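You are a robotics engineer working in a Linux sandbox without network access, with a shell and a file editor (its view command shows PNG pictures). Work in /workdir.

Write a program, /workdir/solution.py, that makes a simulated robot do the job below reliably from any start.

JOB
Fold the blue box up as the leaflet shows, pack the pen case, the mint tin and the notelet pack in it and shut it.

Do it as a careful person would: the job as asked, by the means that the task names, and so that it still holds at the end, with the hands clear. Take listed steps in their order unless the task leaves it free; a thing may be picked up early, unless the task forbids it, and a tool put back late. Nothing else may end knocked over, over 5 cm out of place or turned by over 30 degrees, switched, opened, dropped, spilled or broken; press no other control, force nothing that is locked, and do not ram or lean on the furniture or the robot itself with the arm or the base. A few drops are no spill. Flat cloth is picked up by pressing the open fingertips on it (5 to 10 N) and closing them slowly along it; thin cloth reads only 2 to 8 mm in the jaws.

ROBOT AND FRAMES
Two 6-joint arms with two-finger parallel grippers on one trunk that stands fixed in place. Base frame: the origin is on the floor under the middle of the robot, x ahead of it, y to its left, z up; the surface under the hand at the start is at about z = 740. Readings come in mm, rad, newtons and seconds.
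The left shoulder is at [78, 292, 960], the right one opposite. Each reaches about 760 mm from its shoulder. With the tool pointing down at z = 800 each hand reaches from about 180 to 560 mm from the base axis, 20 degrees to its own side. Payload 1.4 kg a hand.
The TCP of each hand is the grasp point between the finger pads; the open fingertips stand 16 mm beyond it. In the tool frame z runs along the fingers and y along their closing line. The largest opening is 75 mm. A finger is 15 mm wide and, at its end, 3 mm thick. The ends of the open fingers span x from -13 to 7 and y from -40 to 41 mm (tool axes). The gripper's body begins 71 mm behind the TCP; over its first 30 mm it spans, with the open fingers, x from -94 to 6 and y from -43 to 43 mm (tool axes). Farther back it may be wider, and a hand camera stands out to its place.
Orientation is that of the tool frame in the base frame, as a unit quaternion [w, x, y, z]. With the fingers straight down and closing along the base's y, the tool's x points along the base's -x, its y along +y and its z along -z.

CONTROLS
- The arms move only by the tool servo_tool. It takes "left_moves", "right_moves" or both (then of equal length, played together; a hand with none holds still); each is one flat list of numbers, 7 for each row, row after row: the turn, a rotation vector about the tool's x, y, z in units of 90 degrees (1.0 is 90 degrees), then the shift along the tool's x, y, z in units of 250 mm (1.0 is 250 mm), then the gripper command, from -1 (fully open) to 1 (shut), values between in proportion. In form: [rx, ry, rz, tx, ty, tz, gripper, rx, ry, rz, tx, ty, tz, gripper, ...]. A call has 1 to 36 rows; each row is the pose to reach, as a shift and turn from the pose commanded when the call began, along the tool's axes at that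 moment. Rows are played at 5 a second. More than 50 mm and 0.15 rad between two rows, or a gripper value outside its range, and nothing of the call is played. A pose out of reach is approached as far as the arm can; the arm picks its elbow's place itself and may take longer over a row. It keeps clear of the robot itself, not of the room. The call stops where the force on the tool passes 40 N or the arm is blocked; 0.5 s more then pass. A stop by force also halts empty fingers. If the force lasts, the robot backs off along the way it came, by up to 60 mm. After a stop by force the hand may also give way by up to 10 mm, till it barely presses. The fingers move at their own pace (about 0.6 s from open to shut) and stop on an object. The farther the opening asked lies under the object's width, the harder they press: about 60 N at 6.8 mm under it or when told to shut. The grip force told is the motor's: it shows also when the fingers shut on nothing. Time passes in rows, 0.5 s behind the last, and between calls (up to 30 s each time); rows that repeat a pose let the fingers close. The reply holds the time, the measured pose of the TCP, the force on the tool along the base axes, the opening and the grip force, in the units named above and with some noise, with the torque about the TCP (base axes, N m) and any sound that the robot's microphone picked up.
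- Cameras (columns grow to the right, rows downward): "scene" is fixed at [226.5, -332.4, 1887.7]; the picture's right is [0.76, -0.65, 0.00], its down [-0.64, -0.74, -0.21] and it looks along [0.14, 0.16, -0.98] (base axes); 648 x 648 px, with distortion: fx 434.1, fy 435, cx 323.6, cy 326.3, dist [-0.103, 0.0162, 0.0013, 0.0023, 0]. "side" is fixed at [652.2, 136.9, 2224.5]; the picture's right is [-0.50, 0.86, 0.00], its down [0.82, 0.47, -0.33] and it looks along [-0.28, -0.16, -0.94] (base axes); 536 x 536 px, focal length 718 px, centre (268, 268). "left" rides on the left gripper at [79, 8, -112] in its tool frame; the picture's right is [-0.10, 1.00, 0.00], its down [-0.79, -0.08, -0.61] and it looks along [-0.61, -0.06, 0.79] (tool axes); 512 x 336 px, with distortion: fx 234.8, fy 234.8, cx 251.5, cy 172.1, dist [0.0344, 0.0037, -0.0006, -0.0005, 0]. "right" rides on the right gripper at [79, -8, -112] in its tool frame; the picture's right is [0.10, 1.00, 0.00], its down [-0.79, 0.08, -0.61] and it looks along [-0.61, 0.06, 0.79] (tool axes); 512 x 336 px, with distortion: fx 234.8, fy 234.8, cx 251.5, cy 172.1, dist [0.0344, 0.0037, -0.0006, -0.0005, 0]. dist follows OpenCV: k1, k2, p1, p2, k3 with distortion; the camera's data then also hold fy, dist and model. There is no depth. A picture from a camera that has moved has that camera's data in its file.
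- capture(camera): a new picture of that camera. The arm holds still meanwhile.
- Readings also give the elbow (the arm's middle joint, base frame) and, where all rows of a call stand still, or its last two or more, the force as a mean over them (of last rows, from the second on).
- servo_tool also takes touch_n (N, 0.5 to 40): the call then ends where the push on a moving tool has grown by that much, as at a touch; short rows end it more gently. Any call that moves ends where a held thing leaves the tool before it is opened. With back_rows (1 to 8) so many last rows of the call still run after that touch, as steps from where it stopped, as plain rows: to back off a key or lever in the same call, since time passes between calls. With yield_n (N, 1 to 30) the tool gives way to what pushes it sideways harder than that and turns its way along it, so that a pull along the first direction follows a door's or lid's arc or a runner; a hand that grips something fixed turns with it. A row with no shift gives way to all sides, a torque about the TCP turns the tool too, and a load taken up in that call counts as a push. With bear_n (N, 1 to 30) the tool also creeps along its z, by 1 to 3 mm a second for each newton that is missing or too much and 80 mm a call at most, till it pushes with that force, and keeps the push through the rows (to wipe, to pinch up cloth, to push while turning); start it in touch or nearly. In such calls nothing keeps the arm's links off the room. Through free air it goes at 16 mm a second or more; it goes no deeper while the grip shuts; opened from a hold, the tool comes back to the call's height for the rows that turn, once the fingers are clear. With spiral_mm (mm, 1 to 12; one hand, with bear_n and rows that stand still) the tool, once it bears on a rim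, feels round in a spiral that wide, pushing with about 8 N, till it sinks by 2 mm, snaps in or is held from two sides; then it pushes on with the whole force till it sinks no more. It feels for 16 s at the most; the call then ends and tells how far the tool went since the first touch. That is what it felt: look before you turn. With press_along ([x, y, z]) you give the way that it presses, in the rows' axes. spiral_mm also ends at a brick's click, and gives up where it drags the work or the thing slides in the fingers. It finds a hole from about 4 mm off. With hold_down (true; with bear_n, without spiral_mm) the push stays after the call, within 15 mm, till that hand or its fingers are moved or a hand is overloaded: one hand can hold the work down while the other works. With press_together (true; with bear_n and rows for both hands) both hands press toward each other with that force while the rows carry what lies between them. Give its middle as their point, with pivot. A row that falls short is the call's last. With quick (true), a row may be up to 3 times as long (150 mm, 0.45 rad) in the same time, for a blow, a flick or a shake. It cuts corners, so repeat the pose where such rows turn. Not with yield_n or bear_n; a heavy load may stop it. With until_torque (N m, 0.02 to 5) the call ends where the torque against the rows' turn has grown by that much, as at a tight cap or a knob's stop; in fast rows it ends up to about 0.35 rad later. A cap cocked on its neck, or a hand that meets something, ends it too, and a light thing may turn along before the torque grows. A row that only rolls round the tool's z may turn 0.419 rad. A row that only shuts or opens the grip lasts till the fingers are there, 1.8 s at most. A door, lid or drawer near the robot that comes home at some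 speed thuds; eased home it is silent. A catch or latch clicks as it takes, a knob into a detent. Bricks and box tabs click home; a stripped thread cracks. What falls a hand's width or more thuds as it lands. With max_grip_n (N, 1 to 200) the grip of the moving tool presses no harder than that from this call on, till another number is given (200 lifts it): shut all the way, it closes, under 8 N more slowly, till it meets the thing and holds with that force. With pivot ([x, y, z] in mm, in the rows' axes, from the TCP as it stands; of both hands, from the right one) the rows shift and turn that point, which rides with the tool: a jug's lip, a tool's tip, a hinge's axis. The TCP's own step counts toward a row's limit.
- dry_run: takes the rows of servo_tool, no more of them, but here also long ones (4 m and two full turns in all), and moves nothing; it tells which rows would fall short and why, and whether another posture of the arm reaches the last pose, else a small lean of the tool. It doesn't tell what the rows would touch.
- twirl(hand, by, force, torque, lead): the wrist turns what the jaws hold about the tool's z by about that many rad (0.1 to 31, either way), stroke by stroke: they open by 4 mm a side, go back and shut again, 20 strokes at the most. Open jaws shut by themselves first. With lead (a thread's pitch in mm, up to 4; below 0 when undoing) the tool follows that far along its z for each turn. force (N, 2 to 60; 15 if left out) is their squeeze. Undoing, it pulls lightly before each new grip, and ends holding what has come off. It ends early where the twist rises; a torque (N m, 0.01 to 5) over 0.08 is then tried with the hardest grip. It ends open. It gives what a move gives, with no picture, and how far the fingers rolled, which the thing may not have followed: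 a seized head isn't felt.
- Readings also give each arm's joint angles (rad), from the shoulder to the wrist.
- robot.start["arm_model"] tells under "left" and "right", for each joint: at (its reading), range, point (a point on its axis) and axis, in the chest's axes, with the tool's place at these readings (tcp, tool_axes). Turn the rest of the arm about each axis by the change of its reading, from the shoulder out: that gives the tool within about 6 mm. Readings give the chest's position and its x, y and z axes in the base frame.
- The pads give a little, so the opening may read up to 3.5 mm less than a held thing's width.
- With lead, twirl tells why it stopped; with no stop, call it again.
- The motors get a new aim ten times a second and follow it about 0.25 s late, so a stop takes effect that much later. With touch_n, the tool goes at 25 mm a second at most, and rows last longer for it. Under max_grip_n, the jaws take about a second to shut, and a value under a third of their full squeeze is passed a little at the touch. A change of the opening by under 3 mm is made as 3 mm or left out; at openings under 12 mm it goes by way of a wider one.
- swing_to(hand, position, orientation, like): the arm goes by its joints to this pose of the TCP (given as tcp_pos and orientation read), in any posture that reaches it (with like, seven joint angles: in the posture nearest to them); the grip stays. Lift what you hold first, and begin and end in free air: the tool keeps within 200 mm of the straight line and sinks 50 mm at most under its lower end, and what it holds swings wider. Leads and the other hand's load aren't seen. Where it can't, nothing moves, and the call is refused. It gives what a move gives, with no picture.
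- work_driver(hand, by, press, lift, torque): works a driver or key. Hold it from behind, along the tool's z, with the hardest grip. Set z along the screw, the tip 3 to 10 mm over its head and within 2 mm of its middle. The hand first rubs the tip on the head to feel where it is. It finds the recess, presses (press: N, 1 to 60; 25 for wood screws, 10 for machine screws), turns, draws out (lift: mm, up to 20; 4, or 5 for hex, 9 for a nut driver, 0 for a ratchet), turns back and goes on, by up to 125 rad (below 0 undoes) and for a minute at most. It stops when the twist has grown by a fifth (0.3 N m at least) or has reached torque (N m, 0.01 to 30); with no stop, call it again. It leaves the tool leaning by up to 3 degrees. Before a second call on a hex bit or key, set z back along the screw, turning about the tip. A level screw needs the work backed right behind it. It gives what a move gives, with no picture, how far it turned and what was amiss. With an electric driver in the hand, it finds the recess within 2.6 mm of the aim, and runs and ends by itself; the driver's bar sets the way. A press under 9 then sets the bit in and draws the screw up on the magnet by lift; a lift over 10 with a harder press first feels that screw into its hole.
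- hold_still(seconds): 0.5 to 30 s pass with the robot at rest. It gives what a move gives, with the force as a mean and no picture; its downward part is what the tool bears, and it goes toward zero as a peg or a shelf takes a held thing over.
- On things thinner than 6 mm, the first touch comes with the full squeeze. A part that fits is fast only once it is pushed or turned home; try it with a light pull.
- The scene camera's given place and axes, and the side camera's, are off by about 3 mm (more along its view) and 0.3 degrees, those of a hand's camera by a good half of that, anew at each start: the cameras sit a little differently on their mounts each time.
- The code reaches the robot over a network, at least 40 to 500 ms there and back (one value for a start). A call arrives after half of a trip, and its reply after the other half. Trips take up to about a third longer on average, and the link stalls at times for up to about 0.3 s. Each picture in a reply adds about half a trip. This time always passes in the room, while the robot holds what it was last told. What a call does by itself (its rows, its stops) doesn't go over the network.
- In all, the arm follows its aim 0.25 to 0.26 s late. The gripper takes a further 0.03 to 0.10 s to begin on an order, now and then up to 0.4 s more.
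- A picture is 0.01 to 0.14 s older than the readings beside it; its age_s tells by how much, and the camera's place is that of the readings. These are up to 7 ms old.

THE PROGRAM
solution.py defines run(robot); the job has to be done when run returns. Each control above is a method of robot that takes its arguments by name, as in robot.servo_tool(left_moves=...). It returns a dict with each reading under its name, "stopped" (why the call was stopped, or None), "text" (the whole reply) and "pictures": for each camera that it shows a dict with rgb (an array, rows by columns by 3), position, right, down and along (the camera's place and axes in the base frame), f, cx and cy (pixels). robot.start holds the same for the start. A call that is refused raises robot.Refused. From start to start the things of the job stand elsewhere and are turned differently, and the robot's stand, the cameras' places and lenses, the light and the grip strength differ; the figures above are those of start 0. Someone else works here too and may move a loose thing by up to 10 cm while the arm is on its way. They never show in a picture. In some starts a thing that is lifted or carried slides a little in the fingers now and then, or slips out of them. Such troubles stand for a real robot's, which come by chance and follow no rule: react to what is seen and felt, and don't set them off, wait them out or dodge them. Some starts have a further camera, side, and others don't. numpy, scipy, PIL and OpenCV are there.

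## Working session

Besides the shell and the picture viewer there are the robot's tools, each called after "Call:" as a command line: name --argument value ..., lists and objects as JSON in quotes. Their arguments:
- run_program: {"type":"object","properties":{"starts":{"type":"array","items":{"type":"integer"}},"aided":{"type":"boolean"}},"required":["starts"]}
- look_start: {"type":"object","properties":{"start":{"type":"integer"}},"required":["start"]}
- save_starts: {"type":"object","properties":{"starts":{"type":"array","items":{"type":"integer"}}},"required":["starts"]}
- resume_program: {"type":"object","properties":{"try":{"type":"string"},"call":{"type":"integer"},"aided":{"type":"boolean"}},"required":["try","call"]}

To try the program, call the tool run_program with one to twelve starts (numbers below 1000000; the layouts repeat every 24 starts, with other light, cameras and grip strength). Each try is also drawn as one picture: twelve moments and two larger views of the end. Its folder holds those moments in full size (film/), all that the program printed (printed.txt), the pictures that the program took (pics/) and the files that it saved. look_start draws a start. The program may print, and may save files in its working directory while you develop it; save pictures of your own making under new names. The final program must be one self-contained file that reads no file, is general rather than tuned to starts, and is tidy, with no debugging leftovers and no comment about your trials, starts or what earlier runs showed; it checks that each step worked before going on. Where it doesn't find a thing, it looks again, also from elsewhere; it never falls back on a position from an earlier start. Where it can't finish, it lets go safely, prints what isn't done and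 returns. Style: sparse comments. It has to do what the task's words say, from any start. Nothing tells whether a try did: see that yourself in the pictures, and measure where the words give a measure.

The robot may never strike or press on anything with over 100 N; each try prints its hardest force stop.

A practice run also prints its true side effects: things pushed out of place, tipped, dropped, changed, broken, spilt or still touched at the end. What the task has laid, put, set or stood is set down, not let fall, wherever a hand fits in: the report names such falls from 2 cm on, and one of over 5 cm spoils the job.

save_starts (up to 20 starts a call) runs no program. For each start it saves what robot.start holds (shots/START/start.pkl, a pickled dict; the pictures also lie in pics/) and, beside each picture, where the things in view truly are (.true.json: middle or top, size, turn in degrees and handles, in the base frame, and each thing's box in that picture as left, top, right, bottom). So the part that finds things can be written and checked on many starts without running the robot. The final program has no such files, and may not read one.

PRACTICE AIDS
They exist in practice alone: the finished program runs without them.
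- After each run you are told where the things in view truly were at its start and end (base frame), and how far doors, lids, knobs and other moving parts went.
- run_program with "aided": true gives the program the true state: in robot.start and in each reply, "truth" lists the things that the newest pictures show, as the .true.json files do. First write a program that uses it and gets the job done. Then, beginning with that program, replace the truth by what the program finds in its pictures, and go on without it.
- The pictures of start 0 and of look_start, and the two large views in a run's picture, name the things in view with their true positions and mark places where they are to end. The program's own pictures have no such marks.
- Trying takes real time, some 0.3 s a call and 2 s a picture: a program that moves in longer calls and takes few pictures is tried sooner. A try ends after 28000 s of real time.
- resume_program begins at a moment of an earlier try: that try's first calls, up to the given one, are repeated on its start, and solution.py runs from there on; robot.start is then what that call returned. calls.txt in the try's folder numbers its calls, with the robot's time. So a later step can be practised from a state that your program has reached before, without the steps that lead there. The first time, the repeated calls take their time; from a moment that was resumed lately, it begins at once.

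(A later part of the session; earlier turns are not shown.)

```bash
cd /workdir && ls && cat mk.sh && cat dv.py && cat p1.py
```

```text
ag.py
aid.py
b.sh
bak
cal.pkl
cal.py
cal2.py
cal3.py
cal4.py
core.py
dev.py
dv.py
ed.py
ev.py
fing.py
fit2.py
fitcol.py
flat.py
geo.py
hk.py
kid.py
kin0.py
l.sh
l0.py
lg.sh
lib.py
lib0.py
lt.sh
mj.py
mk.sh
mock.py
mos.py
old
ov.py
p1.py
p2.py
p3.py
p4.py
p5.py
pics
q1.py
q2.py
q3.py
q4.py
rig1.py
runs
s1.py
s2.py
sh.py
shots
solution.py
stack.npy
stack.py
start0
t1.py
t2.py
t3.py
tab.py
v
#!/bin/bash
# usage: mk.sh 'STOP=10;TRACE=(15,)'
cd /workdir; cat p1.py p2.py p3.py p4.py p5.py > lib.py; (cat lib.py; echo; echo "STOP=None;RESUME=None;TRACE=();NORETRY=99"; echo "$1"; cat dv.py) > solution.py

import pickle, builtins, os, glob, traceback, time, sys
np.set_printoptions(precision=1,suppress=True,linewidth=200)
def log(*a):
    with open('log.txt','a') as f: builtins.print(*[round(float(x),1) if isinstance(x,(float,np.floating)) else x for x in a],file=f)
BASEPIV={'back wall':(0,91.6),'front wall':(0,-91.6),'left side':(-96.5,0),'right side':(96.5,0)}
def short(k): return k if isinstance(k,str) else k[0][0]+''.join('+' if v>0 else '-' for v in k[1:])
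class Spy:
    def __init__(s,robot,n=0): s.r=robot; s.n=n; s.start=robot.start; s.Refused=robot.Refused; s.T={}; s.t=0
    def __getattr__(s,k):
        def f(**kw):
            r=getattr(s.r,k)(**kw); s.n+=1; s.t=r.get('time',s.t)
            if k=='capture': s.T.update({t['name']:t for t in r.get('truth',[])})
            else: s.T={}
            if k!='capture':
                x=[l for l in r['text'].split('\n') if l and not l.startswith(('time','left_','right_','chest')) and 'joints allow' not in l and 'stops so far' not in l and 'held still' not in l]
                if x: log('  !!',s.n,[l[:150] for l in x])
            return r
        return f
class Dev(Job):
    trace=False; shown={}; tb=None
    def truth(s):
        T=s.robot.T; m=s.state['mirror']; out={}
        if 'blue box' in T:
            A=[(0,0)];B=[T['blue box']['centre'][:2]]
            for n,p in BASEPIV.items():
                if 'blue box '+n in T: A.append(p);B.append(T['blue box '+n]['pivot'][:2])
            A=np.array(A);B=np.array(B);a=A-A.mean(0);b=B-B.mean(0); y=rad(T['blue box']['yaw'])
            th=np.arctan2((a[:,0]*b[:,1]-a[:,1]*b[:,0]).sum()+3300*np.sin(y),(a*b).sum()+3300*np.cos(y)); o=B.mean(0)-rotation(th*Z)[:2,:2]@A.mean(0)
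            out['place']=np.array([o[0],o[1]*m,(deg(th) if m>0 else 180-deg(th))%360]); out['tilt']=T['blue box'].get('tilt',0); s.tb=s.at(out['place'])
        N={'front':'front wall','top':'wall top','inner':'inner wall','back':'back wall','lid':'lid','flap':'lid flap'}
        for k in(1,-1):
            w='right' if k*m>0 else 'left'; N['side',k]=w+' side'; N['wing',k]=w+' lid wing'; N['ear',k,1]=w+' back ear'; N['ear',k,-1]=w+' front ear'
        out.update({k:T['blue box '+n]['now'] for k,n in N.items() if 'blue box '+n in T})
        return out
    def report(s,tag,est=True):
        t=s.truth(); w=[]
        if t:
            for k,v in t.items():
                if k=='place': continue
                e=s.state.get(k,0); bad=est and k!='tilt' and abs(e-v)>4
                if abs(v-s.shown.get(k,0))>1.9 or bad: w.append('%s=%.0f'%(short(k),v)+('(%.0f)'%e if bad else '')); s.shown[k]=v
            log('  ',tag,s.robot.n,t.get('place'),*(['err',s.state['place']-t['place']] if est and 'place' in t else []),*w)
        else:
            for k in PANELS:
                if abs(s.state.get(k,0)-s.shown.get(k,0))>1.9: s.shown[k]=s.state[k]; w.append('%s~%.0f'%(short(k),s.state[k]))
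            log('  ',tag,s.robot.n,s.state['place'],*w)
    def agreement(s,*a):
        s.ag=Job.agreement(s,*a); return s.ag
    def view(s,c):
        p=s.robot.capture(camera=c)['pictures'][c]; j=s.joints(c) if c in SIGN else None
        v=View(c,p,j); v.n=s.robot.n; v.rec=(v.n,c,{**p,'rgb':cv2.imencode('.png',p['rgb'])[1]},j); return v
    def believe(s,views,spread,**g):
        with open('looks.pkl','ab') as f: pickle.dump((s.robot.n,{**s.state,**g},spread,[v.rec for v in views],s.truth()),f)
        ok=Job.believe(s,views,spread,**g); s.report('look %.2f'%s.ag); return ok
    def rep(s,h,tag=''):
        a=s.aim[h]; b=s.tb or s.box; P=s.pose(h)
        log('  ',s.robot.n,tag,h[0],'at',b.local(P.point(a.at)),'lag',s.lag(h)@b.R,'F',np.round(s.reply[h+'_force']@b.R).astype(int),'w',s.width(h),int(s.reply[h+'_gripper_force']))
    def peek(s):
        if AIDED:
            for c in ('side' if 'side' in s.robot.start['pictures'] else 'scene',)+tuple(h for h in SIGN if s.aim[h].point[2]<930): s.robot.capture(camera=c)
            s.report('    true',False)
    def move(s,paths,**k):
        fr=[f.name for f in traceback.extract_stack()][-3:-1]; who=fr[0] if fr[1]=='go' else fr[1]
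        if s.trace and who not in('travel','park','approach','let_go','hold_down','pinch','straddle'):
            n=max(map(len,paths.values()))
            for i in range(n):
                Job.move(s,{h:[p[min(i,len(p)-1)]] for h,p in paths.items()},**{**k,'rest':k.get('rest',0)*(i==n-1)})
                for h in paths: s.rep(h,who)
                s.peek()
        else:
            Job.move(s,paths,**k)
            if who not in('travel','park','approach','let_go'):
                for h in paths: s.rep(h,who)
    def wait(s,seconds):
        Job.wait(s,seconds); s.peek()
    def withdraw(s):
        e=sys.exc_info()[1]
        if e: log('FAILED',s.robot.n,e,[f.name for f in traceback.extract_tb(e.__traceback__)][1:]); s.peek()
        Job.withdraw(s)
_find=find_item
def find_item(state,view,name,level=0):
    it,e=_find(state,view,name,level); t=JOB.robot.T.get(name)
    log('   item',JOB.robot.n,name,view.camera,level,it and it.origin[:2],it and deg(np.arctan2(it.R[1,0],it.R[0,0]))%180,'e',e,*(['true',t['centre'],t['yaw']%180,t['tilt']] if t else []))
    return it,e
class Mock(Dev):
    def believe(s,views,spread,**g):
        if g:
            import dev; o,th=dev.flatpose(s.robot.r.T); s.state['place']=np.array([*o,deg(th)%360])
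        return True
    def view(s,c):
        if c not in s.cache: s.cache[c]=Dev.view(s,c)
        return s.cache[c]
    def check_grip(s,*a): pass
    def draw_nearer(s): Job.draw_nearer(s); s.state['place']=s.state['place']+(s.work-s.state['place']).clip(-80,80)*[1,1,0]; log('  drawn')
    def fold_side(s):
        try: Job.fold_side(s)
        except Failed: Job.fold_side(s)
    def rep(s,*a): pass
    def peek(s): pass
    def lag(s,h): return ZERO
    def hook(s,*a,**k): Job.hook(s,*a,**k); s.clicks=1; return 2
    def locate(s,name): t=s.robot.r.T[name]; s.last=standing(*t['centre'][:2],t['yaw'],1); return s.last
    def pick(s,name,*a): s.last=s.items[name]; return Job.pick(s,name,*a)
    def put(s,name,hand,grasp,spot,away): s.last=spot(s.box); log('  put',name,hand,grasp,s.last.origin[:2]); Job.put(s,name,hand,grasp,spot,away)
    def choose(s,ways,aims,**k):
        h,p=Job.choose(s,ways,aims,**k); e=s.ease(h,*aims(p))
        if e<6: log('  tight',s.step,e,h,[getattr(a,'args',a) for a in p.args if not isinstance(a,dict)])
        return h,p
    def play(s,rows,o):
        m=min((s.ease(h,a),margin(a.joints(h)),h) for r in rows for h,a in r.items())
        if m[0]<1: log('  LOW',s.step,[f.name for f in traceback.extract_stack()][-6:-3],*m)
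        Job.play(s,rows,o)
def run(robot):
    global JOB,AIDED,find_item
    mock=hasattr(robot,'mock') and robot.mock is True; AIDED='truth' in robot.start; first=0; states={}
    if mock:
        j=Mock(Spy(robot)); j.cache={}; find_item=lambda *a:(j.last,0); log('=========',robot.layout)
    elif RESUME:
        first=RESUME[1]; n,d=pickle.load(open('/workdir/runs/%s/states.pkl'%RESUME[0],'rb'))[first]
        j=Dev.__new__(Dev); j.__dict__.update(pickle.loads(d)); j.__dict__.setdefault('ends',(-490,490));j.__dict__.setdefault('packing',np.array([390,110,176]));j.__dict__.setdefault('open_sides',[1,-1]); j.robot=Spy(robot,n); j.robot.start={**robot.start,'pictures':j.cams}; AIDED=j.aided
        j.aim={h:Aim(*a) for h,a in j.aim.items()}; j.items={k:Frame(*v) for k,v in j.items.items()}; j.leaflet=Frame(*j.leaflet)
    else: j=Dev(Spy(robot)); j.cams=list(robot.start['pictures']); j.aided=AIDED
    JOB=j; t0=time.time()
    try:
        for k,(what,step) in list(enumerate(j.steps()))[first:None if mock else STOP]:
            j.step=k; j.trace=k in TRACE and not mock
            if not mock:
                d={a:b for a,b in j.__dict__.items() if a not in('robot','tb')}; d['reply']={a:b for a,b in j.reply.items() if a!='pictures'}
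                d.update(aim={h:tuple(a) for h,a in j.aim.items()},items={a:tuple(b) for a,b in j.items.items()},leaflet=tuple(j.leaflet))
                states[k]=j.robot.n,pickle.dumps(d); pickle.dump(states,open('states.pkl','wb'))
                log('STEP',k,what,'call',j.robot.n,'t',int(j.robot.t),'real',int(time.time()-t0))
            step() if mock or k>=NORETRY else j.attempt(step)
            if k==0 and not mock: log('  calib',*[j.state['arm',h] for h in SIGN])
            if k==1: log('  plan',j.work,j.turned,'edge',j.edge,'leaflet',j.leaflet.origin[:2],j.leaflet_width)
        else: log('END ok','t',int(j.robot.t),'real',int(time.time()-t0))
        j.peek()
        if STOP is None: j.park(*SIGN); j.shown={}; j.peek()
    except Failed as e: log('GAVE UP',j.step,j.robot.n,e,[f.name for f in traceback.extract_tb(e.__traceback__)][1:]); j.peek()
    except Exception: log('CRASH',j.step,traceback.format_exc()[-700:])
import re
from collections import namedtuple
from contextlib import suppress
from functools import partial
from itertools import product

import cv2
import numpy as np
from scipy.ndimage import map_coordinates
from scipy.spatial import cKDTree
from scipy.spatial.transform import Rotation

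rad, deg, norm = np.radians, np.degrees, np.linalg.norm
X, Y, Z = np.eye(3)
ZERO = np.zeros(3)
TABLE = 740.0


class Failed(Exception):
    pass


def unit(v):
    return v / np.maximum(norm(v, axis=-1, keepdims=True), 1e-9)


def rotation(vector):
    return cv2.Rodrigues(np.array(vector, float))[0]


def turn(axis, degrees):
    return rotation(axis * rad(degrees))


def rotvec(R):
    v = np.array([R[2, 1] - R[1, 2], R[0, 2] - R[2, 0], R[1, 0] - R[0, 1]]) / 2
    if np.trace(R) < -0.9:
        return cv2.Rodrigues(np.ascontiguousarray(R))[0].ravel()
    return unit(v) * np.arctan2(norm(v), (np.trace(R) - 1) / 2)


# ---------------------------------------------------------------- arms

SIGN = {'left': 1, 'right': -1}
OTHER = {'left': 'right', 'right': 'left'}
LOW = np.array([-2.583, -0.87, 0.49, -1.536, 0.035, -2.059])
HIGH = np.array([3.019, 2.059, 3.054, 1.536, 3.107, 2.059])
UPPER, FORE, BEND, WRIST = 264.0, 252.24, 0.24017, 74.0
TOOL = np.array([44.0, 0, 166.3])
TIP, PAD = np.array([0, 0, 16.0]), np.array([6, 0, 16.0])
STIFFNESS = np.array([80, 80, 80, 12, 10, 10]) * 1000.0
# Balls (x, y, z, radius in the tool frame) that enclose camera, wrist and gripper.
BULK = np.array([(81, 0, -116, 26), (-44, 0, -166, 48), (-44, 0, -120, 46), (-60, 0, -36, 25), (0, 0, 0, 20)]
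                + [(x, y, -85, 22) for x in (-90, 0) for y in (-43, 43)])
WRIST_MOTOR = 22 * np.eye(len(BULK))[1]


def forward(hand, q):
    """TCP, tool axes, and a point and the axis of each joint."""
    s = SIGN[hand]
    heading = rotation(-s * q[0] * Z)
    across = heading[:, 1]
    base = np.array([60, 300.0 * s, 960])
    shoulder = base + 20 * heading[:, 0]
    elbow = shoulder + UPPER * heading @ rotation(q[1] * Y) @ Z
    wrist = elbow + FORE * heading @ rotation((q[1] + q[2] - BEND) * Y) @ Z
    link = heading @ rotation((q[1] + q[2] + q[3]) * Y)
    centre = wrist + WRIST * link[:, 2]
    R = link @ rotation(-s * (q[4] - np.pi / 2) * X) @ rotation(-s * q[5] * Z)
    points = np.array([base, shoulder, elbow, wrist, centre, centre])
    axes = np.array([-s * Z, across, across, across, -s * link[:, 0], -s * R[:, 2]])
    return centre + R @ TOOL, R, points, axes


def inverse(hand, p, R):
    """Joint angles for one pose of the TCP, or for an array of poses."""
    s = SIGN[hand]
    x, y, z = (p - R @ TOOL - [60, 300.0 * s, 960]).T
    heading = np.arctan2(y, x)
    ahead = np.cos(heading) * R.T[:, 0] + np.sin(heading) * R.T[:, 1]
    aside = np.cos(heading) * R.T[2, 1] - np.sin(heading) * R.T[2, 0]
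    pitch = np.arctan2(ahead[2], R.T[2, 2]) % (2 * np.pi)
    front = np.cos(pitch) * ahead - np.sin(pitch) * R.T[:, 2]
    r, z = np.hypot(x, y) - 20 - WRIST * np.sin(pitch), z - WRIST * np.cos(pitch)
    elbow = np.arccos(np.clip((r * r + z * z - UPPER ** 2 - FORE ** 2) / (2 * UPPER * FORE), -1, 1))
    lift = np.arctan2(r, z) - np.arctan2(FORE * np.sin(elbow), UPPER + FORE * np.cos(elbow))
    return np.array([-s * heading, lift, elbow + BEND, pitch - lift - elbow - BEND,
                     np.pi / 2 + s * np.arcsin(np.clip(aside, -1, 1)), s * np.arctan2(front[1], front[0])]).T


def stride(hand, qa, qb):
    """The step between two postures, in rows."""
    (pa, Ra, *_), (pb, Rb, *_) = forward(hand, qa), forward(hand, qb)
    return max(norm(pb - pa) / 35, norm(rotvec(Ra.T @ Rb)) / 0.125)


def margin(q):
    return deg(np.minimum((q - LOW) * [1, 1, 0.5, 1, 1, 1], HIGH - q).min(-1))


def shelf_gap(centres):
    d = np.stack([centres[..., 0] - 160, abs(centres[..., 1]) - 435, abs(centres[..., 2] - 841) - 21], -1)
    return (norm(np.maximum(d, 0), axis=-1) - BULK[:, 3]).min(-1)


def tool(camera_side, lean=0):
    """Fingers down, the camera toward `camera_side`, the wrist leaning to that side."""
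    x = unit(camera_side)
    return np.array([x, np.cross(-Z, x), -Z]).T @ turn(Y, -lean)


class Aim(namedtuple('Aim', 'point R width at force', defaults=(TIP, ZERO))):
    """The tool's point `at` is to lie at `point` and push there with `force`."""

    def joints(self, hand):
        return inverse(hand, self.point - self.R @ self.at, self.R)

    def bulk(self):
        return self.point[..., None, :] + (BULK[:, :3] - self.at) @ self.R.swapaxes(-1, -2)

    def ease(self, hand):
        """Room to spare: degrees at the joints' stops, or half the millimetres to the shelf and the table."""
        bulk = self.bulk()
        height = (bulk[..., :3, 2] - BULK[:3, 3]).min(-1) - TABLE
        return np.minimum(margin(self.joints(hand)), np.minimum(shelf_gap(bulk), height) / 2)

    def toward(self, other, t):
        mixed = [a + (b - a) * t for a, b in zip(self, other)]
        return Aim(*mixed)._replace(R=self.R @ rotation(rotvec(self.R.T @ other.R) * t))

    def within_reach(self, hand):
        aim = self
        for _ in range(12):
            q = aim.joints(hand)
            _, R, points, _ = forward(hand, q.clip(LOW + 0.05, HIGH - 0.05))
            aim = aim.but((points[0] - points[1]) / 2) if q[2] < LOW[2] + 0.2 else aim.but(R=R)
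        return aim

    def but(self, shift=0, **changes):
        return self._replace(**{'point': self.point + shift, **changes})


class Frame(namedtuple('Frame', 'origin R')):
    """A place and axes, or an array of them; the axes may be mirrored."""

    def point(self, p):
        return self.origin + np.asarray(p, float) @ self.R.swapaxes(-1, -2)

    def local(self, p):
        return (p - self.origin) @ self.R

    def aim(self, p, R, width, at=PAD, force=ZERO):
        mirror = np.array([1, np.linalg.det(self.R.reshape(-1, 3, 3)[0]).round(), 1])
        return Aim(self.point(p), self.R @ R * mirror, width, at * mirror, self.R @ force)

    def child(self, p, R):
        return Frame(self.point(p), self.R @ R)

    def hinged(self, pivot, axis, degrees):
        T = turn(axis, degrees)
        return self.child(pivot - T @ pivot, T)


HOME = Frame(ZERO, np.eye(3))


def stacked(frames):
    return Frame(*map(np.array, zip(*frames)))
```

```bash
cd /workdir && cat p3.py
```

```text
# ---------------------------------------------------------------- moving

class Arms:
    def __init__(self, robot):
        self.robot, self.reply = robot, robot.start
        self.state = {('arm', hand): np.zeros(6) for hand in SIGN}
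        self.sent, self.aim, self.trim, self.adrift, self.clicks = {}, {}, {}, set(), 0
        self.adopt(*SIGN)

    def joints(self, hand):
        return np.delete(self.reply[hand + '_joint angles'], 2)

    def width(self, hand):
        return self.reply[hand + '_gripper_width']

    def pose(self, hand):
        return Frame(*forward(hand, self.joints(hand) + rad(self.state['arm', hand]))[:2])

    def lag(self, hand):
        return self.pose(hand).point(self.aim[hand].at) - self.aim[hand].point

    def adopt(self, *hands):
        for hand in hands:
            width = self.aim[hand].width if hand in self.aim else self.width(hand)
            self.sent[hand], self.trim[hand] = self.joints(hand), ZERO
            self.aim[hand] = self.pose(hand).aim(TIP, np.eye(3), width, TIP)
            self.adrift.add(hand)

    def anchor(self, hand):
        """Rows count from the commanded pose, which a stop leaves only roughly known: name it outright."""
        if hand in self.adrift:
            p, R = forward(hand, self.sent[hand])[:2]
            with suppress(self.robot.Refused):
                self.heed(self.robot.swing_to(hand=hand, position=p.tolist(), like=np.insert(self.sent[hand], 2, 0).tolist(),
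                                              orientation=np.roll(Rotation.from_matrix(R).as_quat(), 1).tolist()))
                self.adrift.remove(hand)

    def heed(self, reply):
        self.reply = reply
        if reply['stopped']:
            self.adopt(*SIGN)
            raise Failed(reply['stopped'])

    def settle(self, hand):
        """Make up, from now on, for what the joints' friction has left of the last move."""
        self.trim[hand] = (self.trim[hand] - 0.8 * self.lag(hand)).clip(-8, 8)

    def command(self, hand, aim):
        """Joint angles that lie beyond the aim by as much as the soft joints give under its force."""
        q = aim.but(self.trim[hand]).joints(hand)
        points, axes = forward(hand, q)[2:]
        give = np.cross(axes, aim.point - points) @ aim.force / STIFFNESS
        return (q + give - rad(self.state['arm', hand])).clip(LOW + 0.01, HIGH - 0.01)

    def rows(self, paths, step, swing):
        rows, now = [], {hand: self.aim[hand] for hand in paths}
        for k in range(max(map(len, paths.values()))):
            goal = {hand: path[min(k, len(path) - 1)] for hand, path in paths.items()}
            count = 1
            for hand, b in goal.items():
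                a = now[hand]
                q = [self.command(hand, a.toward(b, t)) for t in np.linspace(0, 1, 5)]
                count = max(count, *[4 * stride(hand, *pair) for pair in zip(q, q[1:])],
                            norm(b.point - a.point - a.R @ (b.at - a.at)) / step, deg(norm(rotvec(a.R.T @ b.R))) / swing)
            count = int(np.ceil(count))
            rows += [{hand: now[hand].toward(goal[hand], i / count) for hand in paths} for i in range(1, count + 1)]
            now = goal
        return rows

    def play(self, rows, options):
        moves = {}
        for hand in rows[0]:
            start, flat = Frame(*forward(hand, self.sent[hand])[:2]), []
            for row in rows:
                last, q = self.sent[hand], self.command(hand, row[hand])
                self.aim[hand], self.sent[hand] = row[hand], last + (q - last) / max(stride(hand, last, q) / 1.1, 1)
                p, R = forward(hand, self.sent[hand])[:2]
                grip = np.clip(1 - row[hand].width / 37.5, -1, 1)
                flat += [*rotvec(start.R.T @ R) / (np.pi / 2), *start.local(p) / 250, grip]
            moves[hand + '_moves'] = [float(value) for value in flat]
        self.reply = self.robot.servo_tool(**moves, **options)
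        self.clicks += self.reply['text'].count('click')

    def move(self, paths, step=35, swing=8, rest=0, carrying=False, **options):
        """Play {hand: [Aim, ...]}. Card that slips off a finger does not end it, unless it is being carried."""
        rows = self.rows(paths, step, swing)
        rows += rows[-1:] * rest
        if min(margin(aim.joints(hand)) for row in rows for hand, aim in row.items()) < -6:
            raise Failed('a pose is out of reach')
        while rows:
            self.play(rows[:36], options)
            stopped, text, meant = self.reply['stopped'], self.reply['text'], dict(self.aim)
            short = [float(mm) for mm in re.findall(r'short by ([\d.]+)', text)]
            if not stopped and max(short, default=0) < 12:
                self.adrift.update(paths if short else ())
                rows = rows[36:]
                continue
            self.adopt(*(SIGN if stopped else paths))
            if carrying or 'left the tool' not in text:
                raise Failed(stopped or 'the arm fell short')
            rows = [{**meant, **row} for row in rows[int(re.search(r'row (\d+)', text)[1]) - 1:] or rows[-1:]]
            rows[:1] = self.rows({hand: [aim] for hand, aim in rows[0].items()}, step, swing)

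    def go(self, hand, *aims, **options):
        self.move({hand: aims}, **options)

    def wait(self, seconds):
        self.heed(self.robot.hold_still(seconds=seconds))

    def route(self, hand, aim, obstacles, balls=BULK):
        """A way by the joints, raised where the fingertips would sink or the balls would touch an obstacle."""
        now, way, heights = self.aim[hand], [], []
        qa, qb = now.joints(hand), aim.joints(hand)
        for t in np.linspace(0, 1, int(max(abs(qb - qa).max() / 0.22, norm(aim.point - now.point) / 55)) + 2)[1:-1]:
            between, pose = now.toward(aim, t), Frame(*forward(hand, qa + (qb - qa) * t)[:2])
            way.append(between.but(R=pose.R, point=pose.point(between.at)))
            x, y, z = (obstacles[:, None] - pose.point(balls[:, :3])).T
            reach = (balls[:, 3:] + 12) ** 2 - x * x - y * y
            lift = (z + np.sqrt(reach.clip(0)))[reach > 0].max(initial=-np.inf)
            heights.append(max(between.point[2], way[-1].point[2] + lift))
        self.trim[hand] = ZERO
        return [a.but(Z * (max(heights[max(k - 1, 0):k + 2]) - a.point[2])).within_reach(hand)
                for k, a in enumerate(way)] + [aim]

    def view(self, camera):
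        picture = self.robot.capture(camera=camera)['pictures'][camera]
        return View(camera, picture, self.joints(camera) if camera in SIGN else None)


# ---------------------------------------------------------------- poses, on one box or on an array of them

# Places in a cross-section are complex numbers, y + iz.
FRONT, BACK, WALL, LID = -91.6 + 1.5j, 91.6 + 1.5j, 48, 173.1
FORE_FINGER, HIND_FINGER = 1, -1
SHUT = dict.fromkeys(list(PANELS)[1:], 90)
SLOTS = {'pen case': (0, 42, 0), 'mint tin': (-42, -28, 90), 'notelet pack': (42, -28, 90)}
GRASPS = list(product((0, 12, -12), (0, 15, -15, 28, -30, 42, -42)))
Fold = namedtuple('Fold', 'panel ways start end away grip')


def arc(degrees):
    return np.exp(1j * rad(degrees))


def tip(frame, place, tilt=0, width=0, finger=0, push=0, lean=15, x=10):
    """One fingertip, or the middle of both, in a cross-section; the jaws close in that plane."""
    return frame.aim([x, place.real, place.imag], turn(X, tilt) @ tool(X, lean), width,
                     PAD + finger * width / 2 * Y, np.array([0, push.real, push.imag]))


def side_crease(s, camera, v, box):
    return box.child([s * 96.5, v, 0], np.array([camera * Y, -s * X, Z]).T)


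def top_crease(box):
    return box.child([0, -145, 0], np.eye(3))


def on_side(crease, lean, box, angle=90, away=0):
    return tip(crease(box), 1.5j - (14 + away) * arc(-angle), 90 - angle, push=-4j * (angle > 125), lean=lean)


def on_ear(s, e, flip, lean, box, angle, away=0):
    along = turn(Z, s * e * angle) @ (e * Y)
    return box.aim([s * 97.5, e * 88.3, 24 + away] + along * (36 + 6 * flip), tool(along * flip, lean), 0)


def on_front(box, away=0):
    return tip(box, complex(-88.2, 22 + away))


def on_wing(s, lean, angles, box, angle, away=0):
    R = np.array([-s * X, -s * Z, -Y]).T @ turn(Y, -lean)
    return panel(box, ('wing', s), {**angles, ('wing', s): angle}).aim([s * 110, 278 + away, 1.5], R, 0)


def on_lid(back, lid, place):
    return BACK + WALL * arc(back) + place * arc(back + lid)


def on_flap(x, lean, angles, box, angle, away=0):
    """The lid is drawn down as the flap turns, which keeps the forearm off the tray."""
    back, lid = [np.interp(angle, (75, 135), (angles[name], low)) for name, low in (('back', 26), ('lid', -3))]
    return tip(box, on_lid(back, lid, LID + (12 + away) * arc(angle)), back + lid + angle - 90, lean=lean, x=x)


def under_lid(box, back, lid, place, tilt, width=0, force=0):
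    return tip(box, on_lid(back, lid, place - 1.5j), tilt, width, HIND_FINGER, 1j * force * arc(back + lid))


def astride(box, lid, flap, on_top, below, push=0):
    """One finger on the lid and one on its flap, so far from the crease between them."""
    hind, fore = on_lid(90, lid, LID - on_top - 1.5j), on_lid(90, lid, LID + (below - 1.5j) * arc(flap))
    return tip(box, hind, np.angle(hind - fore, deg=True), abs(hind - fore), HIND_FINGER, push, x=-20)


def on_item(tilt, lean, flip, item, away=0):
    return item.aim([0, 0, 5 + abs(tilt) / 3 + (lean / 22) ** 2 + away], turn(Z, flip) @ turn(X, tilt) @ tool(X, lean), 0, TIP)


def balls_of(name):
    length, width = ITEMS[name][0]
    return np.array([(x * (length - width) / 2, 0, 0, 0.65 * width) for x in np.linspace(-1, 1, 4)])


def stages(fold, box, pose):
    return ([pose(box, angle, fold.away) for angle in (fold.start, 85)]
            + [pose(box, angle) for angle in np.linspace(fold.start, fold.end, 5)])
```

```bash
cd /workdir && cat p4.py
```

```text
# ---------------------------------------------------------------- finding and holding

PLACE = np.array([20, 20, 5])
STANCES = (250, 330), (330, 150), (400, 400)


def apart(place, other):
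    return norm((place - other) * [1, 1, 3], axis=-1)


class Bench(Arms):
    def __init__(self, robot):
        super().__init__(robot)
        self.state.update(mirror=1, place=np.array([400.0, 0, 180]))
        self.leaflet, self.leaflet_width = Frame(X * 700, np.eye(3)), 600
        self.items, self.ends = {}, (-490, 490)

    @property
    def box(self):
        return box_frame(self.state)

    def at(self, place):
        return standing(*place, self.state['mirror'])

    def room(self, points, radius=0):
        """How far points keep from the leaflet, which leans back, and from the ends of the table."""
        x, y, z = np.moveaxis(self.leaflet.local(points), -1, 0)
        gap = np.maximum(0.87 * -x + 0.45 * z, abs(y) - self.leaflet_width)
        return (np.min([gap, points[..., 1] - self.ends[0], self.ends[1] - points[..., 1]], 0) - radius).min(-1)

    def ease(self, hand, *aims):
        def own_side(aim):
            return (aim.bulk()[..., 1] * SIGN[hand]).min(-1) + 220
        return np.min([(aim.ease(hand), self.room(aim.bulk(), BULK[:, 3] + WRIST_MOTOR) / 2, own_side(aim) / 2) for aim in aims], (0, 1))

    def choose(self, ways, aims, least=-2):
        """The first of (hand, pose) whose aims are well within reach, else the least cramped."""
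        ease = [min(self.ease(hand, *aims(pose)), 10) for hand, pose in ways]
        if max(ease, default=-9) < least:
            raise Failed('no hand reaches it')
        return ways[np.argmax(ease)]

    def obstacles(self):
        tops = [item.point(balls_of(name)[:, :3] + [0, y, ITEM_HEIGHT]) for name, item in self.items.items() for y in (-20, 20)]
        leaflet = [(0.5 * up, y, 0.87 * up) for up in range(0, 301, 30) for y in np.linspace(-1, 1, 16) * self.leaflet_width]
        return np.concatenate([along_edges(corners(self.box, self.state))[::3], self.leaflet.point(leaflet), *tops])

    def travel(self, hand, aim, balls=BULK, **options):
        self.go(hand, *self.route(hand, aim, self.obstacles(), balls), **options)
        self.anchor(hand)

    def park(self, *hands, stance=STANCES[0]):
        x, y = stance
        self.move({hand: self.route(hand, Aim(np.array([x, y * SIGN[hand], 950]), tool(-X), 75), self.obstacles())
                   for hand in hands})

    def let_go(self, hand, opening=24, away=70):
        aim = self.aim[hand].but(force=ZERO)
        wide = aim.but(width=min(self.width(hand) + opening, 75))
        self.go(hand, aim, wide, rest=2 * (opening > 0))
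        self.go(hand, wide.but(-away * unit(aim.R @ [0.1, 0, 1] - 0.3 * Z)), step=25)

    def withdraw(self):
        for hand in SIGN:
            with suppress(Failed):
                self.let_go(hand)
        for hand in SIGN:
            with suppress(Failed):
                self.park(hand)

    def agreement(self, state, views, offs):
        """How much blue outline lies on the model's, against what lies outside it and in front of the leaflet."""
        explained = stray = 0
        for view, off in zip(views, offs):
            eye, R = view.frame(state)
            rays = view.rays @ R.T
            spots = eye + rays * (eye[2] - TABLE) / (-rays[:, 2:]).clip(0.01)
            explained += sum(abs(off) < 4)
            stray += sum((off >= 4) & (self.room(spots[:, None]) > 0))
        return explained / (explained + stray + 8)

    def believe(self, views, spread, **guess):
        state = {**self.state, **guess}
        state = fit(state, [view for view in views if view.camera == 'scene'], {'place': PLACE}, (20, 15, 10, 7, 5, 3, 2))[0]
        state, offs = fit(state, views, spread)
        agrees = self.agreement(state, views, offs) > 0.65
        if agrees:
            self.state.update(state)
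        return agrees

    def spread(self, loose=()):
        return {'place': PLACE, **{name: 15 if name in loose else 1.5 for name in PANELS if name in self.state}}

    def look(self, hand, loose=()):
        if not self.believe([self.view(hand), self.view('scene')], self.spread(loose)):
            raise Failed('the box does not look as it should')

    def confirm(self, hand, name):
        meant = self.state[name]
        self.look(hand, [key for key, (parent, *_) in PANELS.items() if name in (key, parent)])
        if self.state[name] < meant - 25:
            raise Failed('it springs back')
        self.state[name] = meant

    def find_box(self):
        views = []
        for stance in STANCES[1], STANCES[0], STANCES[2]:
            self.park(*SIGN, stance=stance)
            views.append(self.view('scene'))
            if views[1:]:
                place = search_box(self.state, views)
                if ('mount', 'scene') not in self.state:
                    self.leaflet, self.leaflet_width = find_leaflet({**self.state, 'place': place}, views)
                if self.believe(views, self.spread(), place=place):
                    return views
        raise Failed('the box is not to be seen')

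    def locate(self, name):
        found = []
        for stance in STANCES:
            self.park(*SIGN, stance=stance)
            for camera in sorted(self.robot.start['pictures'], key=lambda camera: camera in SIGN):
                found.append(find_item(self.state, self.view(camera), name))
                if found[-1][1] < 14:
                    return found[-1][0]
        item, error = min(found, key=lambda find: find[1])
        if error > 45:
            raise Failed(f'the {name} is not to be seen')
        return item

    def approach(self, hand, hover, loose=()):
        """Go to hover(box), and look from there till the box is where it was thought to be."""
        for _ in range(3):
            self.travel(hand, hover(self.box))
            self.look(hand, loose)
            if norm(hover(self.box).point - self.aim[hand].point) < 20:
                return self.go(hand, hover(self.box))
        raise Failed('the box keeps moving')

    def check_grip(self, hand, thickness):
        if not thickness - 2.2 - thickness / 12 < self.width(hand) < thickness + 4:
            raise Failed('the fingers do not hold it')

    def straddle(self, hand, pose, away, force, opening=56, loose=()):
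        self.approach(hand, lambda box: pose(box, away=away).but(width=opening), loose)
        self.go(hand, pose(self.box, away=8).but(width=opening), step=22, max_grip_n=force)
        self.settle(hand)
        self.go(hand, pose(self.box).but(width=opening))

    def pinch(self, hand, aim, thickness=CARD):
        self.go(hand, aim, step=10, rest=3)
        if self.width(hand) > thickness + 0.5:
            self.wait(1)
        self.check_grip(hand, thickness)

    def hold_down(self, hand, v, force):
        def pose(box, height, push=0):
            return tip(box, complex(v, CARD + height), -20 * np.sign(v), push=-1j * push)
        if not self.aim[hand].force.any():
            self.approach(hand, partial(pose, height=75))
            self.go(hand, pose(self.box, 8), step=28)
            self.go(hand, pose(self.box, -2), pose(self.box, 0, force), step=6)

    def hold_tray(self):
        if not self.aim[self.front].force.any():
            self.straddle(self.front, on_front, 60, 200, opening=36)
            self.pinch(self.front, on_front(self.box), 9)
        self.go(self.front, on_front(self.box).but(force=-6 * Z))

    def release(self, hand):
        if self.aim[hand].force.any():
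            self.let_go(hand, opening=24 * (self.width(hand) > 1.5))

    def drag(self, hand, pose, goal):
        self.go(hand, *[pose(self.at(place)) for place in np.linspace(self.state['place'], goal, 4)],
                step=18, swing=4, carrying=True)
        self.state['place'] = goal

    def grasp_ease(self, hand, grasp, item):
        return np.maximum(*[self.ease(hand, on_item(*grasp, flip, item), on_item(*grasp, flip, item, 70)) for flip in (0, 180)])

    def pick(self, name, goal=None):
        """Take the item in a way that also suits its goal; returns the hand and its tilt and lean."""
        width = ITEMS[name][0][1]
        item = self.items.pop(name, None) or self.locate(name)
        for _ in range(4):
            hands = sorted(SIGN, key=lambda hand: -SIGN[hand] * item.origin[1])
            ways = [(hand, partial(on_item, *grasp, flip + skew))
                    for skew, grasp, hand, flip in product((0,) if goal else (0, 25, -25), GRASPS, hands, (0, 180))
                    if goal is None or self.grasp_ease(hand, grasp, goal) > 6]
            hand, pose = self.choose(ways, lambda pose: [pose(item), pose(item, 70)])
            self.travel(hand, pose(item, 70).but(width=width + 25))
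            before, (item, error) = item, find_item(self.state, self.view(hand), name)
            if error > 45:
                raise Failed(f'the {name} has gone')
            if norm(item.origin - before.origin) < 15 and abs(item.R[:, 0] @ before.R[:, 0]) > 0.95:
                break
        else:
            raise Failed(f'the {name} keeps moving')
        item = item.hinged(ZERO, Z, 180 * (item.R[:, 0] @ before.R[:, 0] < 0))
        self.go(hand, *[pose(item, away).but(width=width + 25) for away in (60, 24)], step=22, max_grip_n=35)
        self.settle(hand)
        self.go(hand, pose(item).but(width=width + 25), step=12)
        if self.lag(hand)[2] > 6:
            raise Failed(f'the fingers do not get round the {name}')
        self.go(hand, pose(item), rest=2)
        self.check_grip(hand, width)
        self.go(hand, pose(item, 20), step=12, carrying=True)
        return hand, pose.args[:2]

    def put(self, name, hand, grasp, spot, away):
        """Set the item down at spot(box), coming down from so far above."""
        width = ITEMS[name][0][1]
        pose = self.choose([(hand, partial(on_item, *grasp, flip)) for flip in (0, 180)],
                           lambda pose: [pose(spot(self.box)), pose(spot(self.box), away)])[1]
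        self.travel(hand, pose(spot(self.box), away), np.r_[BULK, balls_of(name)], step=28, carrying=True)
        self.check_grip(hand, width)
        view = self.view(hand)
        self.believe([view, self.view('scene')], self.spread())
        held, error = find_item(self.state, view, name, away)
        slid = (held.origin - self.pose(hand).point(TIP)) * [1, 1, 0] if error < 10 else ZERO
        self.go(hand, *[pose(spot(self.box), height).but(-slid) for height in (away, min(away, 24))], step=18, carrying=True)
        self.settle(hand)
        self.go(hand, pose(spot(self.box), -1).but(-slid), step=8, carrying=True)
        self.go(hand, self.aim[hand].but(width=width + 12), rest=2)
        self.go(hand, self.aim[hand].but(80 * Z), step=20)
        self.go(hand, self.aim[hand].but(width=75))
        item, error = find_item(self.state, self.view(hand), name)
        if error > 14 or norm((item.origin - spot(self.box).origin)[:2]) > 14:
            raise Failed(f'the {name} does not lie where it should')
        self.items[name] = item
```

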